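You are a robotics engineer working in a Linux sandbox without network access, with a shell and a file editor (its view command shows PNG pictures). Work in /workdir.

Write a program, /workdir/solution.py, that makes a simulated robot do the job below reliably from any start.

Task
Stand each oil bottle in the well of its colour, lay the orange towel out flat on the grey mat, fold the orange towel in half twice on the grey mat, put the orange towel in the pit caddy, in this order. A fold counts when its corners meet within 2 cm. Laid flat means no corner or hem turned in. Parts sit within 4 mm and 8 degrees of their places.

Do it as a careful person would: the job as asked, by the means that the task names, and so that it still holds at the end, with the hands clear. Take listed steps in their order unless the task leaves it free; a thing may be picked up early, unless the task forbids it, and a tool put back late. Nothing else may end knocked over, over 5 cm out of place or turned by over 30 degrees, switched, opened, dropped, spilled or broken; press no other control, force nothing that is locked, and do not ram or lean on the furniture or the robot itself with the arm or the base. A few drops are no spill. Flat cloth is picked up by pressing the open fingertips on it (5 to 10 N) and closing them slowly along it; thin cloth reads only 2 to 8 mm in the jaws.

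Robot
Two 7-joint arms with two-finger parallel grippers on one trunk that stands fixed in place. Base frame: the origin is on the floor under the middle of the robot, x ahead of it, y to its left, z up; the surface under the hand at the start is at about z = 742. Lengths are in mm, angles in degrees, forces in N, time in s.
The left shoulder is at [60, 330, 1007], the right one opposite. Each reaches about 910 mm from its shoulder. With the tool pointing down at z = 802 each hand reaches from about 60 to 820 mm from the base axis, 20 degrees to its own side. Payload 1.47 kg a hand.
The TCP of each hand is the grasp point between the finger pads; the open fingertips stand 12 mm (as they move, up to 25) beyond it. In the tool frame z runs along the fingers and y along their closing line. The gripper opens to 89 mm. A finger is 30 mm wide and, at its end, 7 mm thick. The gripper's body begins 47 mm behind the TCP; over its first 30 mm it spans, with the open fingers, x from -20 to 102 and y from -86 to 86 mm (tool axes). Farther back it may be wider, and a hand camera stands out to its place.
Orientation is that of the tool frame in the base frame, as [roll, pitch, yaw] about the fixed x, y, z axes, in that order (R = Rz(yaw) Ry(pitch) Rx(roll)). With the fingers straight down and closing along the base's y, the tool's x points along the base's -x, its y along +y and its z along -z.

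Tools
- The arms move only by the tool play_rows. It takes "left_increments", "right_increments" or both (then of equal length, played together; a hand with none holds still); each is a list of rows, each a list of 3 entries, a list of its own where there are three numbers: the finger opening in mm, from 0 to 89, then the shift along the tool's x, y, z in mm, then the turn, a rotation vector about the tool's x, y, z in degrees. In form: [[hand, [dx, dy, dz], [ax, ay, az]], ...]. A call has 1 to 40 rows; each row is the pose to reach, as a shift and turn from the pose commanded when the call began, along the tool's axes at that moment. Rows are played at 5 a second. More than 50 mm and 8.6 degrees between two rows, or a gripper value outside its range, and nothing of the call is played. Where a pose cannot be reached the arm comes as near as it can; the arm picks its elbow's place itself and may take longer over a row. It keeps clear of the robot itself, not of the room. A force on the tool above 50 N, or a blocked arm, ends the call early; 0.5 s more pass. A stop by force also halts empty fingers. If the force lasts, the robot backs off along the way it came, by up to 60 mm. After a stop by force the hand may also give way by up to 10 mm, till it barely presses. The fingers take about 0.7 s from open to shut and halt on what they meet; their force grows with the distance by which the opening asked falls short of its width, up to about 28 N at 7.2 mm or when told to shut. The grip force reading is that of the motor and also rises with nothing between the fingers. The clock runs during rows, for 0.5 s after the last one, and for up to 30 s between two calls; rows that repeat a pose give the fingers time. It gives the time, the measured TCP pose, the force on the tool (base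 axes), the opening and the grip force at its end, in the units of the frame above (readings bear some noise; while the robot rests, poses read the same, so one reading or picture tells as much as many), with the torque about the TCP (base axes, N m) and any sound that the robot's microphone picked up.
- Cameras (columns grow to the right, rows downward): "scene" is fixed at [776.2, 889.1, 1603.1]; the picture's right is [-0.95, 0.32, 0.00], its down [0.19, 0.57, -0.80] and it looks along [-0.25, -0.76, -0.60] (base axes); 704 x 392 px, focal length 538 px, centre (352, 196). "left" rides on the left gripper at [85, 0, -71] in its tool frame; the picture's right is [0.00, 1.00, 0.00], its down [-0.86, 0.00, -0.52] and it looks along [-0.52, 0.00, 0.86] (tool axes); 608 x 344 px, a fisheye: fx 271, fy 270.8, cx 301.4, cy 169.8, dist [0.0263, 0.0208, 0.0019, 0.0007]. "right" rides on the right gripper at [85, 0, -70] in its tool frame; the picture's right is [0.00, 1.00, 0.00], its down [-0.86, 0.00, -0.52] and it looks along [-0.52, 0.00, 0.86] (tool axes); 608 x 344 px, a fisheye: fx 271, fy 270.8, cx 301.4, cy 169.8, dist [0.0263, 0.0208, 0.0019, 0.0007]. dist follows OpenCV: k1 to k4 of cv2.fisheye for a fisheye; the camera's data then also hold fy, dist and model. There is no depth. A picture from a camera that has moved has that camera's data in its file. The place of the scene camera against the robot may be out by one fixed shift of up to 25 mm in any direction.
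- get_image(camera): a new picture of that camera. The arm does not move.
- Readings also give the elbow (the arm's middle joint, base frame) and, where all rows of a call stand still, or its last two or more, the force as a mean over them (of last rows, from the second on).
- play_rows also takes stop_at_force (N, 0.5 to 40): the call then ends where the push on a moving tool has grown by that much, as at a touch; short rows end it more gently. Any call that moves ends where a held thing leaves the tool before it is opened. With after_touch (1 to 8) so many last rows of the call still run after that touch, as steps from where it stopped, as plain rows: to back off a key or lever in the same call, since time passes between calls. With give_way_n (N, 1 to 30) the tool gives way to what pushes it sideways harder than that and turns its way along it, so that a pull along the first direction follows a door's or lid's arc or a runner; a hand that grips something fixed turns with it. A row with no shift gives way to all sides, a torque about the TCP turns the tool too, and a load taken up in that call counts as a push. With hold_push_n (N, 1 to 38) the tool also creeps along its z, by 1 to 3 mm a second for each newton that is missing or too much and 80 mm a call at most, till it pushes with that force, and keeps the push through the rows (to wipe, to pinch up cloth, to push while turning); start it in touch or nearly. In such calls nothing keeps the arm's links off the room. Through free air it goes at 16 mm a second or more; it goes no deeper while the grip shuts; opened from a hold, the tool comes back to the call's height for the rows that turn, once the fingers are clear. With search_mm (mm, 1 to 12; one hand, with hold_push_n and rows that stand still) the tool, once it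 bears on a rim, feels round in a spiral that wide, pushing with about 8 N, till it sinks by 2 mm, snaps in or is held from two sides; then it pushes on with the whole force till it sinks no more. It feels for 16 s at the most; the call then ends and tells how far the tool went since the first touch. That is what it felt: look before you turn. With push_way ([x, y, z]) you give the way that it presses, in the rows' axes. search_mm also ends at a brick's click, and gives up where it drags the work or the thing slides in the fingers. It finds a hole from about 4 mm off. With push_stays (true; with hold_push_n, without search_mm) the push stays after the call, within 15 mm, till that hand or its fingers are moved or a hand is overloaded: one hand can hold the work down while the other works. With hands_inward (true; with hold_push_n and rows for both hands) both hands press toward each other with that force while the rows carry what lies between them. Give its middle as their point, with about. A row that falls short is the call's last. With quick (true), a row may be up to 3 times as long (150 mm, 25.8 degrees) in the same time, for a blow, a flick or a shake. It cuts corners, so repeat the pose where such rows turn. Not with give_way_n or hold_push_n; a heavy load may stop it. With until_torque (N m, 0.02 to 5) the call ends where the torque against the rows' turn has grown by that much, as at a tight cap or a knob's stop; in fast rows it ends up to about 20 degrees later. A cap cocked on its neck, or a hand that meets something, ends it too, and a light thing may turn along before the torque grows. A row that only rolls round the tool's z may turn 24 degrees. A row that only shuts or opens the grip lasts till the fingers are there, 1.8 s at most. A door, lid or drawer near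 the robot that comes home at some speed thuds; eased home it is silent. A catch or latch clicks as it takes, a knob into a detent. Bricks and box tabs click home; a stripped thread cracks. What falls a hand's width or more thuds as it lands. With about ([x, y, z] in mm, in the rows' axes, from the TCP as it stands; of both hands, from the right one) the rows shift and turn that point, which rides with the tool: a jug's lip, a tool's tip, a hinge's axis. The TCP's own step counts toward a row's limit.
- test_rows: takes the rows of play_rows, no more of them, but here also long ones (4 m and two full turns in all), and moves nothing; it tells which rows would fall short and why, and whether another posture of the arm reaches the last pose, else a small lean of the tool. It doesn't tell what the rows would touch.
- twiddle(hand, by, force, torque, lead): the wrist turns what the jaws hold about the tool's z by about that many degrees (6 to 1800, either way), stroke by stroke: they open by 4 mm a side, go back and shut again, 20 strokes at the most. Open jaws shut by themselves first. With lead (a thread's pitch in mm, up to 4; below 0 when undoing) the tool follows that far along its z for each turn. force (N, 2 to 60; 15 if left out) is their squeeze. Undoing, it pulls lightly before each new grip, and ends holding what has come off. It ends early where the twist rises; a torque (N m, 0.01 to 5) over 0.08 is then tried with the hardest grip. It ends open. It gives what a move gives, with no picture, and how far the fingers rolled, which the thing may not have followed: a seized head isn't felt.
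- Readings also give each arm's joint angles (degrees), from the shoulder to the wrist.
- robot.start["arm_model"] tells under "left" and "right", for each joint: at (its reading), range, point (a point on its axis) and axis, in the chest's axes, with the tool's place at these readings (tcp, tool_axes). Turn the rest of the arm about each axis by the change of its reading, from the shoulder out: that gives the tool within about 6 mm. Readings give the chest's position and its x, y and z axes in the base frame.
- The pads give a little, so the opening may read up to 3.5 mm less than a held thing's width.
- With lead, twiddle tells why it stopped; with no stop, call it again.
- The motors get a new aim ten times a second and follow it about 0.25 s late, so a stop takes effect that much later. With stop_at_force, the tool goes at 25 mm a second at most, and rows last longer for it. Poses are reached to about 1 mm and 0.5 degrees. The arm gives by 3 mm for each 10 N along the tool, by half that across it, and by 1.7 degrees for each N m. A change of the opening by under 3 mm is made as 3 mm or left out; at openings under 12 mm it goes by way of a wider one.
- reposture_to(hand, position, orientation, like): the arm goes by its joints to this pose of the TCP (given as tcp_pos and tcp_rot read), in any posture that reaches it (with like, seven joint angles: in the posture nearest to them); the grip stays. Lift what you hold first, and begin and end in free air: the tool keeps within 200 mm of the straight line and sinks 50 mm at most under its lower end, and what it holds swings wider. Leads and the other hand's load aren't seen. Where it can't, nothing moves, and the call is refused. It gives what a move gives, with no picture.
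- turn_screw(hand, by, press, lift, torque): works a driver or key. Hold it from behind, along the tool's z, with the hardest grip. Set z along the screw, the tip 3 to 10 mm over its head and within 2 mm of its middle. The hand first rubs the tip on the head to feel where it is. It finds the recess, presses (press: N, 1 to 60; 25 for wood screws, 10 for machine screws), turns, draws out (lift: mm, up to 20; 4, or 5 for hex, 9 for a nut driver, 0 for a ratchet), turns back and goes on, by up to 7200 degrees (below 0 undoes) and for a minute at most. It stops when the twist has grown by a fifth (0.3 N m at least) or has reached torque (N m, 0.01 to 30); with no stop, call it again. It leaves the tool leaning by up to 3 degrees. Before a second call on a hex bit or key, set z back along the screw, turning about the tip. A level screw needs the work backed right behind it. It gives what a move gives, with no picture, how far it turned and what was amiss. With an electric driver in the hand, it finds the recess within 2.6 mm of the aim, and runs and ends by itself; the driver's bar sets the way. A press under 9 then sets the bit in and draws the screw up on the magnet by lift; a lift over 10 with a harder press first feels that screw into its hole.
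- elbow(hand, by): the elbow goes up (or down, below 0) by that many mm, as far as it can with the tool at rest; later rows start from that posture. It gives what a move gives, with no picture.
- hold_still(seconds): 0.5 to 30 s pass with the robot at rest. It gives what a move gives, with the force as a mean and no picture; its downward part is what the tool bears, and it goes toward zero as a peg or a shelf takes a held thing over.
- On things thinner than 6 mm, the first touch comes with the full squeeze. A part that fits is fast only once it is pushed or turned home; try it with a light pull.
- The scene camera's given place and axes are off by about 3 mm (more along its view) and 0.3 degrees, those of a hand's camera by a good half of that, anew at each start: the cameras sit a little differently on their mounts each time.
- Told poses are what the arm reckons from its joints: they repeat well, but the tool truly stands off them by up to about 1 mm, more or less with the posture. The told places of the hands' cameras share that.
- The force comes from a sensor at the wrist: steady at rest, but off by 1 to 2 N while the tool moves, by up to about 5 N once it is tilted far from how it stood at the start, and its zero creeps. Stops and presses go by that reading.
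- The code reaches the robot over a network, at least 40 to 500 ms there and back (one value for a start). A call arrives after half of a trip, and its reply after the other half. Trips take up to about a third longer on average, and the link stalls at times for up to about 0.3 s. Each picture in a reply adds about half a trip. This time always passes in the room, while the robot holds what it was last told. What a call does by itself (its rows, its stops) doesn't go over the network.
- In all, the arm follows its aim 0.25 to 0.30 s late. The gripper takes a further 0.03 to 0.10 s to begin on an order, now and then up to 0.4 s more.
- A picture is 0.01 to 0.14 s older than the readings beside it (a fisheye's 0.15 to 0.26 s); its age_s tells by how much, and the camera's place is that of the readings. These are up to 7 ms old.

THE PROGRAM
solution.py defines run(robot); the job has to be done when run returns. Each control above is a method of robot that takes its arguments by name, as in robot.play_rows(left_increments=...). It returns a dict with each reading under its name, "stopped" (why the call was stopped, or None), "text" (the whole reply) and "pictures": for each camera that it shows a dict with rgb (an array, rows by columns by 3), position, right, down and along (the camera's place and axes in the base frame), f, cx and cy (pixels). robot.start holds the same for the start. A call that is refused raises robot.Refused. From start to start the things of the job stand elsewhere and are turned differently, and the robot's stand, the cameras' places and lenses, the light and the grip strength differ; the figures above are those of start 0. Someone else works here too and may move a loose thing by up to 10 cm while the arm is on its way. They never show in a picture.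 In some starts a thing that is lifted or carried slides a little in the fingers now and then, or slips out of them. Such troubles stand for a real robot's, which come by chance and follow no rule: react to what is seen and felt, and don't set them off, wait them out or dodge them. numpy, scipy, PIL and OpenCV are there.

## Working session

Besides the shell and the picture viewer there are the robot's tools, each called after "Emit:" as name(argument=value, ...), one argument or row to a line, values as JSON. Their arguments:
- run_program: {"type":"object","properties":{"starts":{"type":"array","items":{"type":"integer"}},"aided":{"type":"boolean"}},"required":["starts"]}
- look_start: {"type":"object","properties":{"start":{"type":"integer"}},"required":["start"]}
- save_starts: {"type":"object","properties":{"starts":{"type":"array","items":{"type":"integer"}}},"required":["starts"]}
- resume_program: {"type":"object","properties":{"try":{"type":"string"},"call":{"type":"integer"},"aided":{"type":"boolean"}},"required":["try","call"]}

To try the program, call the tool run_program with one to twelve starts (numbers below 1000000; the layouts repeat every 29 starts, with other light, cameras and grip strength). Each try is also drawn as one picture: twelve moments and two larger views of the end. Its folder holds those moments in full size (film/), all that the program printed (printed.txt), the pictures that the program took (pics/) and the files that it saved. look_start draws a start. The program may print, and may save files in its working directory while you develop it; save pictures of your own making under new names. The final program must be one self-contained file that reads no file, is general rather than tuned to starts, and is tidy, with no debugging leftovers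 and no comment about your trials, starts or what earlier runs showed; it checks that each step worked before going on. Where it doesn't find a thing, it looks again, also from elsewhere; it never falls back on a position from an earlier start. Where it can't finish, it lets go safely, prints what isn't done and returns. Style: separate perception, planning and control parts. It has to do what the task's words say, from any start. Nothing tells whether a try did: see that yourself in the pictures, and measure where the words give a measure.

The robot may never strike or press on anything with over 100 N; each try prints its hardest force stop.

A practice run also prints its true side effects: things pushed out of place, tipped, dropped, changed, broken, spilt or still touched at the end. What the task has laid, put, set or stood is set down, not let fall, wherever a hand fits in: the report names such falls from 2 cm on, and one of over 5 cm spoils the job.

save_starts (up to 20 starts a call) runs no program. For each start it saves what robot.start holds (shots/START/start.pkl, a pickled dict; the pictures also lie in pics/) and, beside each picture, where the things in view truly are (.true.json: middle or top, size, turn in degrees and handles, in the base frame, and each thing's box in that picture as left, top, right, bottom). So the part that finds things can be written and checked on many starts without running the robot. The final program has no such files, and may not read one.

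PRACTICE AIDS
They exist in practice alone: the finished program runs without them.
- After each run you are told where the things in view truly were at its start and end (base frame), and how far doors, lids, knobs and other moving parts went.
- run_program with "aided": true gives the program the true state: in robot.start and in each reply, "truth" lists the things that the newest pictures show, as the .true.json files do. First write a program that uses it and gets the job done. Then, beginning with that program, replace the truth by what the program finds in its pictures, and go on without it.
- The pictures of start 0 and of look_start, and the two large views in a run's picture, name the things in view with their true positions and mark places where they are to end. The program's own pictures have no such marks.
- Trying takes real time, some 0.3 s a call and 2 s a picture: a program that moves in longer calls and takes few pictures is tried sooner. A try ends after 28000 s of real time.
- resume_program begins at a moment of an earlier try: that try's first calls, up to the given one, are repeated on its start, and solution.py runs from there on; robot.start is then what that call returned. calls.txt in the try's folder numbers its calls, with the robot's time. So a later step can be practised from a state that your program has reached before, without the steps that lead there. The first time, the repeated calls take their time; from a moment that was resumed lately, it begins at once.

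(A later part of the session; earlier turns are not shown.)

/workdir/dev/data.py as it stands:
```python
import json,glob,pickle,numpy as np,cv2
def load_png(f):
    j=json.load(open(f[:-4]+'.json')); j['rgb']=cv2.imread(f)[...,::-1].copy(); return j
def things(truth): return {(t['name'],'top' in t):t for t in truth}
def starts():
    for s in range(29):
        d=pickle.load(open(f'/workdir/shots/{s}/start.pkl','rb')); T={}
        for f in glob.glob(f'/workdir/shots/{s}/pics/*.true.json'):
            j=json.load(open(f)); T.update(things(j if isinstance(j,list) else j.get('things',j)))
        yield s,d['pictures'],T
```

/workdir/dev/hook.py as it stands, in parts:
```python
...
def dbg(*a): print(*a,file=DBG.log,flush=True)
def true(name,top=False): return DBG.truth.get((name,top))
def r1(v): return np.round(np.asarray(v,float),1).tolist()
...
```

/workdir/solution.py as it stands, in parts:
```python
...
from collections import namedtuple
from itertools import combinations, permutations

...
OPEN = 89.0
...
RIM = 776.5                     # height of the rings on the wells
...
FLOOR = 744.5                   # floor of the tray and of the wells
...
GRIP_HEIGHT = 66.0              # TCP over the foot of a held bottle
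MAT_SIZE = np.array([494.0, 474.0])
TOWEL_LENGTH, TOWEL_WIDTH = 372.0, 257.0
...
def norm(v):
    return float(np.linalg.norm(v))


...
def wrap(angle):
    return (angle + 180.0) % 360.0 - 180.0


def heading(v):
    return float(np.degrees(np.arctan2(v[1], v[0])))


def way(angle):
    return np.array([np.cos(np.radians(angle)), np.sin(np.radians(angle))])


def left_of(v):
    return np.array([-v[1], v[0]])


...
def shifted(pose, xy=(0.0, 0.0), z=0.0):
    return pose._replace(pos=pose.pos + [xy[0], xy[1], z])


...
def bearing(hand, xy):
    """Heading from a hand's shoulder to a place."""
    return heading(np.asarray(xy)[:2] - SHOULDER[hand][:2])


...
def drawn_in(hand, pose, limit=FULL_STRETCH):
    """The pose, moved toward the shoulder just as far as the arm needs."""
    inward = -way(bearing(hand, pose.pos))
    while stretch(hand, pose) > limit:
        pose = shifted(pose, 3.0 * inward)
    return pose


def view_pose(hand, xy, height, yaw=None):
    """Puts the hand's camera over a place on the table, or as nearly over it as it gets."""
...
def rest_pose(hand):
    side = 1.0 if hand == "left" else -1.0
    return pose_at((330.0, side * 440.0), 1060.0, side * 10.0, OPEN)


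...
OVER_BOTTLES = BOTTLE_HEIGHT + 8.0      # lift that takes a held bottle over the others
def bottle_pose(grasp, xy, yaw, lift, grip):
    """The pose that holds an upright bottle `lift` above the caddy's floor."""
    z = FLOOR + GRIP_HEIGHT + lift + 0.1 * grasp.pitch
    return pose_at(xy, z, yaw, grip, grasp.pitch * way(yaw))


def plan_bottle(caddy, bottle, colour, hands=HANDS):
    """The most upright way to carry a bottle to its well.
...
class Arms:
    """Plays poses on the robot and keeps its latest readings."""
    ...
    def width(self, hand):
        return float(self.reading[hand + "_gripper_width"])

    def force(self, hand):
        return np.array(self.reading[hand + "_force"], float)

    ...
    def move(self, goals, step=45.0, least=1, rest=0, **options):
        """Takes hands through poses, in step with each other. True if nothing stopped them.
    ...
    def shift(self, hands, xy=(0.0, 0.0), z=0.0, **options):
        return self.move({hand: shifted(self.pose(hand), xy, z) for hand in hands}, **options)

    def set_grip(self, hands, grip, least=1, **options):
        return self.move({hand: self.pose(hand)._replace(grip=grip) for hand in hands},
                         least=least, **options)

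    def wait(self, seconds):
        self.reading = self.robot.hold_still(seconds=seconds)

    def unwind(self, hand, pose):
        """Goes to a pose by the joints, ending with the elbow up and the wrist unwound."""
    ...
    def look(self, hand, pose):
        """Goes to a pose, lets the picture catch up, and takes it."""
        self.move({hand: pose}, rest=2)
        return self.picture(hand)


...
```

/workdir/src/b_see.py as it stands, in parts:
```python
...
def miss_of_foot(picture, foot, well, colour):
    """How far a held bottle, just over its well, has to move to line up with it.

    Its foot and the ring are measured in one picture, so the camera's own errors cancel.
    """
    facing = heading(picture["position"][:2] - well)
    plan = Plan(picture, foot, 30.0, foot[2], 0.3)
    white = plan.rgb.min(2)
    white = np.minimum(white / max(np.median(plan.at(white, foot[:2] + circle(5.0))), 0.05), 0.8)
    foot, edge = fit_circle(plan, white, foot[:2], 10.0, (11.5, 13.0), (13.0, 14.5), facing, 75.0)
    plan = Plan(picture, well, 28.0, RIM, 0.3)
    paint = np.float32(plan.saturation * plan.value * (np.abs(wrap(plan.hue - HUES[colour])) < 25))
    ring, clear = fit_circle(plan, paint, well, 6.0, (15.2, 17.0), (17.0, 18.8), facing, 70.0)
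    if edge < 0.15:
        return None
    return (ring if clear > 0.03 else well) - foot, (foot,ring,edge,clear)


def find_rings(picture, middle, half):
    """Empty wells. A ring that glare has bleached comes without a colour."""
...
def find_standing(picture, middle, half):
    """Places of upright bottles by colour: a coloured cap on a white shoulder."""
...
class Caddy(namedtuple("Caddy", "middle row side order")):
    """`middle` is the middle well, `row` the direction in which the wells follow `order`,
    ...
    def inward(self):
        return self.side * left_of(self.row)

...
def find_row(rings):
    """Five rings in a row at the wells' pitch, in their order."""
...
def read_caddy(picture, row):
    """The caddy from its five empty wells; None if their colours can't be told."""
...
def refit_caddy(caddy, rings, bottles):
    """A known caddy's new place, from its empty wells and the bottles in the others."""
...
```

View /workdir/pics/m.png

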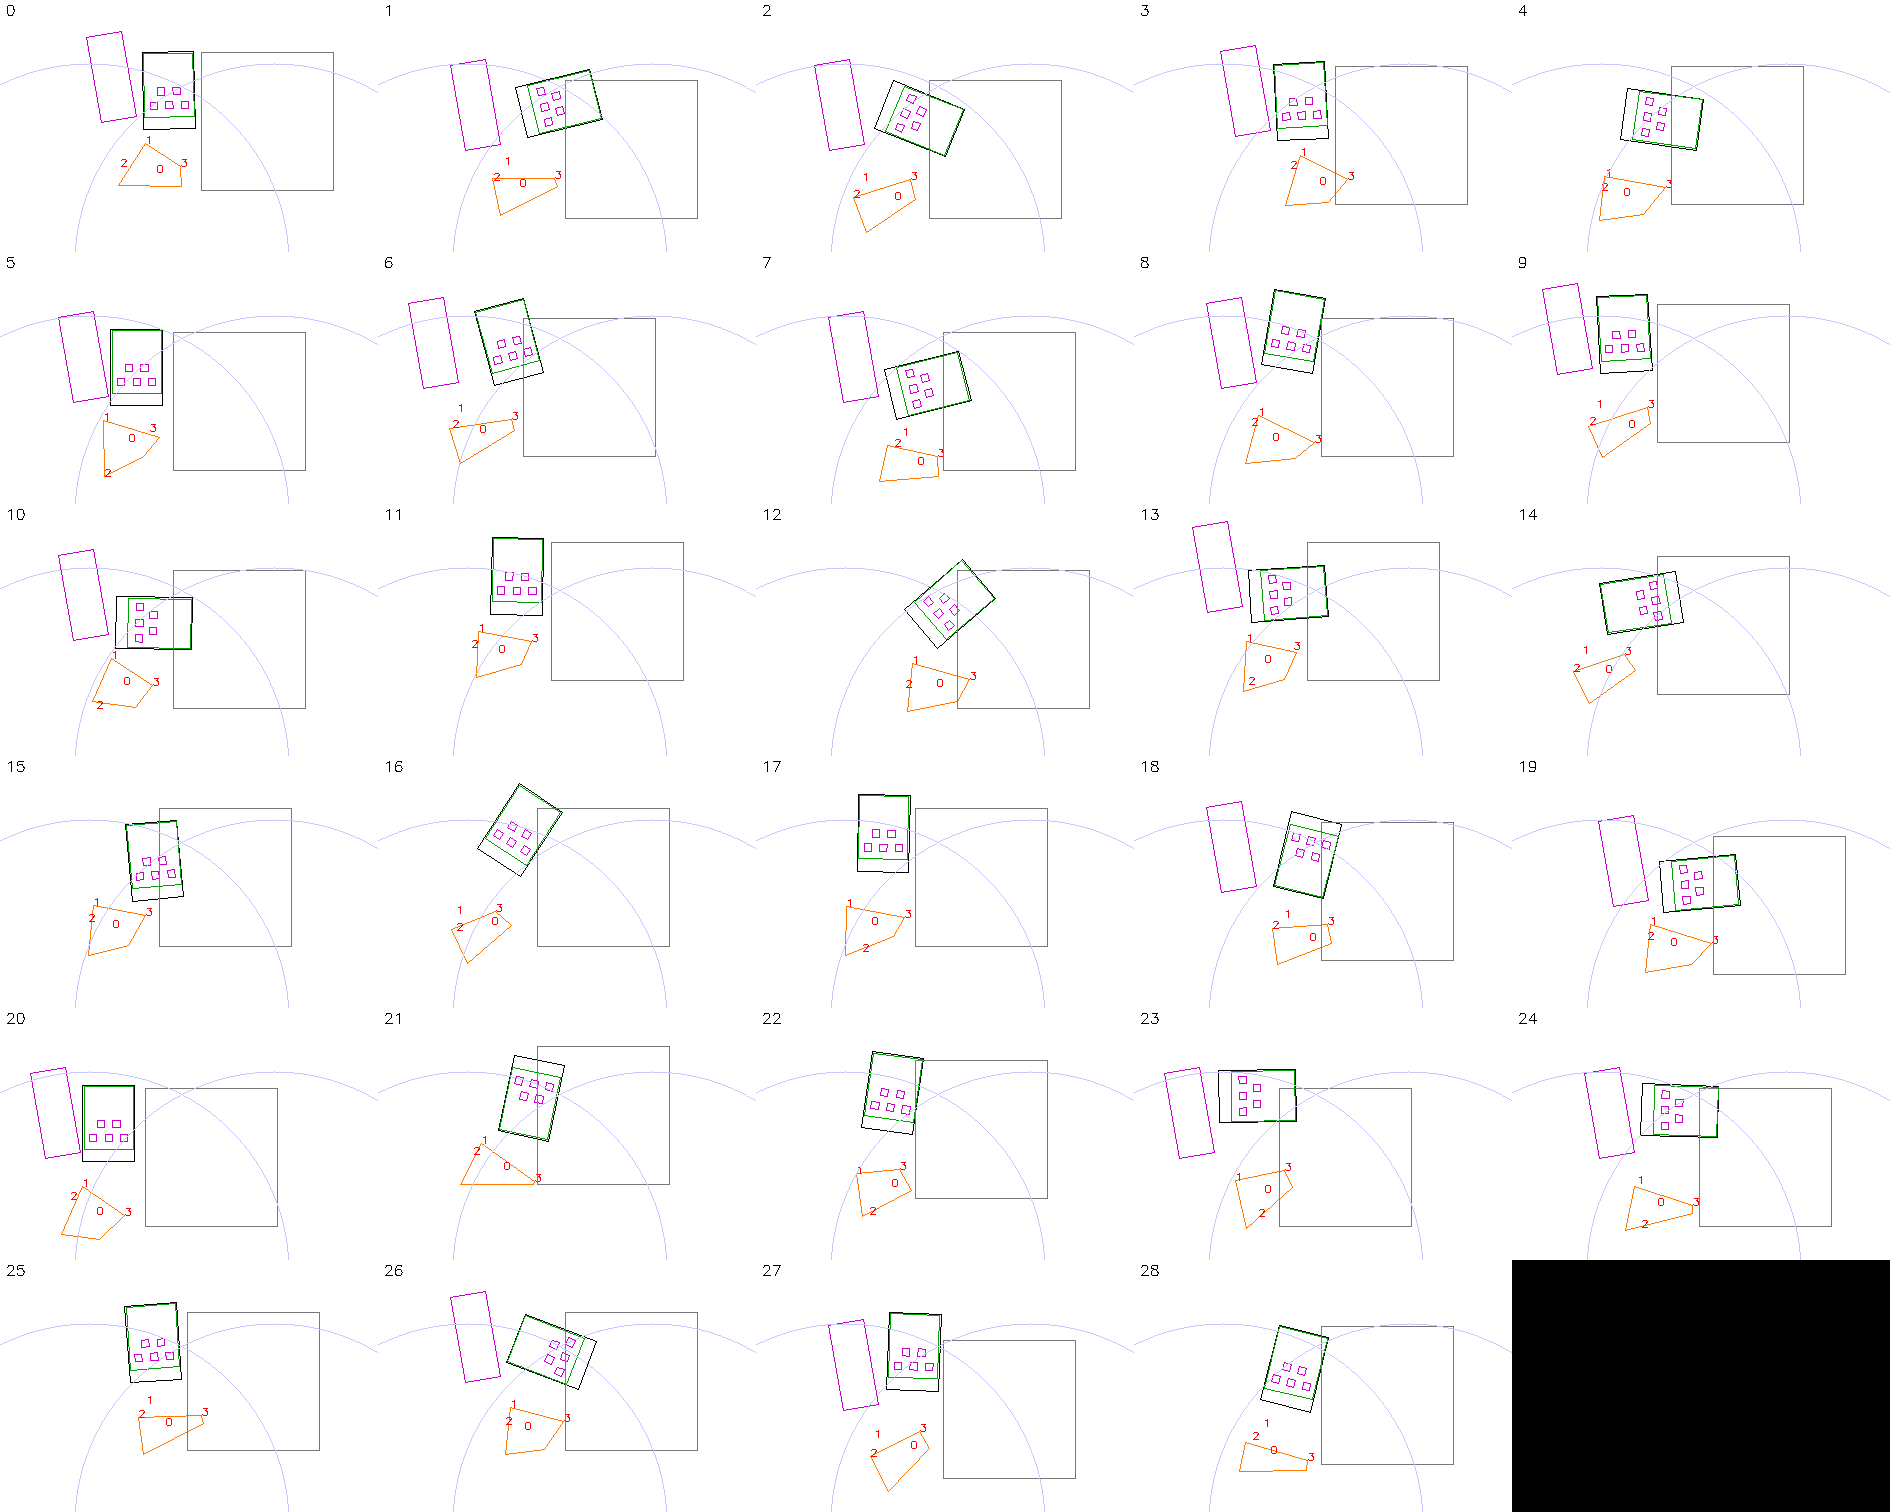

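```bash
cd /workdir; python3 - <<'E'
import re
s=open('src/b_see.py').read()
s=s.replace("""    return (ring if clear > 0.03 else well) - foot, (foot,ring,edge,clear)
""","""    dbg('   foot',r1(foot),'ring',r1(ring-well),round(edge,2),round(clear,2))
    return (ring if clear > 0.03 else well) - foot + FOOT_HIDDEN * way(facing + 180.0)
""")
open('src/b_see.py','w').write(s)
s=open('src/a_base.py').read()
s=s.replace("from itertools import combinations, permutations","from itertools import combinations")
s=s.replace("MAT_SIZE =","FOOT_HIDDEN = 1.3               # the foot's rounded edge looks this much farther off than it is\nMAT_SIZE =")
open('src/a_base.py','w').write(s)
E
cat > src/e_bottles.py <<'E'
# ======================================================================================
# The job
# ======================================================================================

class GiveUp(Exception):
    """A step can't be finished."""


class Bottles:
    """Finds the caddy and stands the bottles in its wells."""

    SWEEP = ((600.0, 120.0), (740.0, 60.0), (580.0, -80.0), (660.0, 290.0), (450.0, 120.0))
    OPENING = 46.0

    def __init__(self, arms):
        self.arms = arms
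        self.caddy = None
        self.standing = {}

    def read(self, picture, middle, held=None):
        """Updates the caddy and the bottles from a picture; also returns the rings in it."""
        rings = find_rings(picture, middle, 320.0)
        standing = find_standing(picture, middle, 320.0)
        standing.pop(held, None)
        if self.caddy:
            caddy = refit_caddy(self.caddy, rings, standing)
        else:
            row = find_row(rings)
            caddy = row and read_caddy(picture, row)
        if caddy:
            self.caddy, self.standing = caddy, standing
        return bool(caddy), rings

    def survey(self, held=None):
        """Looks for the caddy where it was, then all over the table, and then at it closely."""
        def view(xy, height, turn=0.0):
            pose = view_pose("left", xy, height, bearing("left", xy) + turn)
            pose = pose._replace(grip=self.arms.grip["left"] if held else OPEN)
            return self.read(self.arms.look("left", pose), xy, held)

        def closely(turn=0.0):
            return view(self.caddy.tray - 70.0 * self.caddy.inward, 300.0, turn)[0]

        if self.caddy and closely():
            return
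        for xy in self.SWEEP:
            found, rings = view(xy, 430.0)
            named = [ring.xy for ring in rings if ring.colour]
            for turn in (0.0, 50.0, -50.0):
                if not found and len(named) >= 2:
                    found = view(np.median(named, axis=0), 300.0, turn)[0]
            if found and (closely() or closely(50.0)):
                return
        raise GiveUp("the caddy was not found")

    def left_to_do(self):
        return [colour for colour in self.caddy.order if colour not in self.standing
                or norm(self.standing[colour] - self.caddy.well(colour)) > 6.0]

    def holds(self, hand):
        return 20.0 < self.arms.width(hand) < 31.0

    def pick(self, grasp, colour):
        """Takes an upright bottle; returns where its foot is in the tool's frame, or None."""
        arms, hand, xy = self.arms, grasp.hand, self.standing[colour]

        def over(lift, grip=self.OPENING):
            return bottle_pose(grasp, xy, grasp.pick_yaw, lift, grip)

        picture = arms.look(hand, drawn_in(hand, over(OVER_BOTTLES)))
        seen = find_standing(picture, xy, 60.0).get(colour)
        if seen is None or norm(seen - xy) > 15.0:
            return None
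        xy = self.standing[colour] = seen
        arms.move({hand: over(48.0)}, step=25.0)
        if arms.move({hand: over(0.0)}, step=5.0, stop_at_force=5.0):
            arms.set_grip([hand], 0.0, least=3)
            foot = arms.turn(hand).inv().apply([0.0, 0.0, FLOOR - arms.pose(hand).pos[2]])
            if self.holds(hand) and arms.move({hand: over(OVER_BOTTLES, 0.0)}, step=25.0):
                return foot
        self.let_go(hand)
        return None

    def let_go(self, hand):
        self.arms.set_grip([hand], self.OPENING - 4.0, least=2)
        rise = FLOOR + GRIP_HEIGHT + OVER_BOTTLES - self.arms.pose(hand).pos[2]
        self.arms.shift([hand], z=max(rise, 0.0), step=25.0)

    def find_well(self, grasp, colour):
        """Carries a bottle over its well; returns the well's exact place."""
        for _ in range(3):
            well = self.caddy.well(colour)
            pose = bottle_pose(grasp, well, grasp.place_yaw, OVER_BOTTLES, 0.0)
            picture = self.arms.look(grasp.hand, drawn_in(grasp.hand, pose))
            if not self.holds(grasp.hand):
                break
            for ring in find_rings(picture, well, 60.0):
                if ring.colour in (colour, None) and norm(ring.xy - well) < 10.0:
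                    return ring.xy
            self.survey(held=colour)
        return None

    def seat(self, grasp, colour, foot, well):
        """Lines the held bottle up with its well and lowers it in. True once it stands in it."""
        arms, hand = self.arms, grasp.hand
        across = way(grasp.place_yaw), left_of(way(grasp.place_yaw))
        seated = bottle_pose(grasp, well, grasp.place_yaw, 0.0, 0.0)
        arms.move({hand: shifted(seated, z=RIM - FLOOR + 22.0)}, step=25.0)
        if not arms.move({hand: shifted(seated, z=RIM - FLOOR + 3.0)}, step=5.0, rest=2, stop_at_force=3.0):
            arms.shift([hand], z=4.0, rest=2)
        for trial in ((0, 0), (0, 0), (-1, 0), (1, 0), (0, 1), (0, -1), (-2, 0), (2, 0)):
            for _ in range(2):
                if not self.holds(hand):
                    return False
                place = arms.pose(hand).pos + arms.turn(hand).apply(foot)
                miss = miss_of_foot(arms.picture(hand), place, well, colour)
                if miss is None:
                    return False
                miss = miss + 1.1 * (np.array(trial) @ across)
                dbg('   miss',r1(np.array(across)@miss),trial)
                if norm(miss) < 0.5:
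                    break
                arms.shift([hand], miss, rest=2)
                if norm(miss) < 2.0:
                    break
            above = arms.pose(hand)
            m0=np.array(arms.reading[hand+'_moment']); f0=arms.force(hand)
            ok=arms.shift([hand], z=-12.0, step=1.5, stop_at_force=3.0)
            if not ok:
                arms.wait(0.5); m=np.array(arms.reading[hand+'_moment'])-m0; f=arms.force(hand)-f0
                dbg('   rim F',r1(f),'M',m.round(3),'contact',r1(np.array(across)@(np.array([-m[1],m[0]])*1000/f[2])))
            else:
                arms.shift([hand], z=seated.pos[2] - 4.0 - arms.pose(hand).pos[2], step=4.0, stop_at_force=5.0)
            if arms.pose(hand).pos[2] < seated.pos[2] + 12.0:
                print(colour[0],'in',trial,round(arms.pose(hand).pos[2]-seated.pos[2],1),end='; ')
                return True
            print('rim',end=' ')
            arms.shift([hand], z=above.pos[2] - arms.pose(hand).pos[2], rest=2)
        return False

    def put_back(self, grasp, xy):
        arms, hand = self.arms, grasp.hand
        print('put back',end=' ')
        arms.shift([hand], z=max(FLOOR + GRIP_HEIGHT + OVER_BOTTLES - arms.pose(hand).pos[2], 0.0))
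        arms.move({hand: [bottle_pose(grasp, xy, grasp.pick_yaw, lift, 0.0) for lift in (OVER_BOTTLES, 30.0)]}, step=25.0)
        arms.move({hand: bottle_pose(grasp, xy, grasp.pick_yaw, -5.0, 0.0)}, step=4.0, stop_at_force=4.0)

    def stand(self, colour):
        grasp = plan_bottle(self.caddy, self.standing[colour], colour, ["left"])
        dbg(colour,grasp)
        foot = self.pick(grasp, colour)
        if foot is None:
            print('no pick',colour,end=' ')
            return False
        home = np.array([self.caddy.row, self.caddy.inward]) @ (self.standing[colour] - self.caddy.middle)
        well = self.find_well(grasp, colour)
        done = well is not None and self.seat(grasp, colour, foot, well)
        if not done and self.holds(grasp.hand):
            self.put_back(grasp, self.caddy.middle + home @ [self.caddy.row, self.caddy.inward])
        self.let_go(grasp.hand)
        return done

    def stand_all(self):
        for _ in range(6):
            self.survey()
            colours = self.left_to_do()
            dbg('survey',self.caddy,self.standing,colours)
            if not colours:
                return
            missing=[c for c in colours if c not in self.standing]
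            if missing: print('missing',missing)
            colours=[c for c in colours if c in self.standing]
            if not colours: break
            grasp = plan_bottle(self.caddy, self.caddy.tray, self.caddy.order[2], ["left"])
            for colour in colours if way(grasp.place_yaw) @ self.caddy.row > 0 else colours[::-1]:
                if not self.stand(colour):
                    break
        raise GiveUp("not every bottle stands in its well")
E
cat > dev/e30.py <<'E'
def run(robot):
    A=Arms(robot)
    A.unwind('right',view_pose('right',(560,-230),470,0)); A.unwind('left',view_pose('left',(600,120),430)); A.picture('right'); A.move({'right':rest_pose('right')})
    B=Bottles(A)
    try: B.stand_all()
    except GiveUp as e: print('GIVEUP',e)
    t=true('orange towel')['centre'][:2]
    A.look('left',view_pose('left',t,330,0))
    A.look('left',view_pose('left',t,250,-60))
E
cat > build.sh <<'E'
cd /workdir; cat src/a_base.py src/b*.py src/c*.py src/d*.py src/e*.py "$@" > solution.py; python3 -m pyflakes solution.py 2>/dev/null | head; python3 -c "import ast;ast.parse(open('solution.py').read())"
E
sh build.sh dev/e30.py dev/hook.py
cat > dev/pl.py <<'E'
import sys; sys.path.insert(0,'dev'); sys.path.insert(0,'.')
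from data import *
import os; os.chdir('/tmp')
sys.path.insert(0,'/workdir')
from solution import *
for s,p,T in starts():
    c=T[('pit caddy',False)]; tr=np.array(T[('pit caddy',True)]['top'][:2]); inward=way(c['yaw']+90); inward*=np.sign(inward@(tr-c['centre'][:2]))
    cad=Caddy(tr-135*inward,-left_of(inward),1,('green','yellow','red','blue','purple'))
    out=[]
    for col in cad.order:
        b=T.get((col+' capped oil',False))
        if not b: continue
        g=plan_bottle(cad,np.array(b['centre'][:2]),col,['left']); g2=plan_bottle(cad,np.array(b['centre'][:2]),col)
        out.append(f"{g.pitch}/{wrap(g.place_yaw-heading(cad.row)):.0f}"+(f"(r{g2.pitch})" if g2.hand=='right' else ''))
    print(s,*out)
E
python3 dev/pl.py
```

```text
0 0/0 0/0 0/0 0/0 0/0
1 0/-180 0/-180 0/-180 0/-180 0/-180
2 0/-180 0/-180 0/-180 0/-180 0/-180
3 0/0 0/0 0/0 0/0 0/0
4 0/-180 0/-180 0/-180 0/-180 0/-180
5 0/0 0/0 0/0 0/0 0/0
6 0/0 0/0 0/0 0/0 0/0
7 0/-180 0/-180 0/-180 0/-180 0/-180
8 0/0 0/0 5/0 0/0 0/0
9 0/0 0/0 0/0 0/0 0/0
10 0/-180 0/-180 0/-180 0/-180 0/-180
11 0/0 0/0 5/0 0/0 0/0
12 0/-180 0/-180 0/-180 0/-180 5/-180
13 0/-180 0/-180 0/-180 0/-180 0/-180
14 0/0 0/0 0/0 0/0 5/0
15 0/0 0/0 0/0 0/0 0/0
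16 0/-180 0/-180 0/-180 0/-180 5/-180
17 0/0 0/0 0/0 0/0 0/0
18 40/-160(r15) 40/-160(r20) 35/-160(r30) 35/-160(r30) 40/-160
19 0/-180 0/-180 0/-180 0/-180 0/-180
20 0/-180 0/0 0/0 0/0 0/0
21 45/-160(r35) 45/-160(r40) 45/-160 45/-160 45/-160
22 0/0 0/0 0/0 0/0 0/0
23 0/-180 0/-180 0/-180 0/-180 0/-180
24 0/-180 0/-180 0/-180 0/-180 0/-180
25 0/0 0/0 0/0 0/0 0/0
26 10/0 0/0 5/0 10/0 20/0(r0)
27 0/0 0/0 0/0 0/0 0/0
28 0/0 0/0 0/0 0/0 0/0
```

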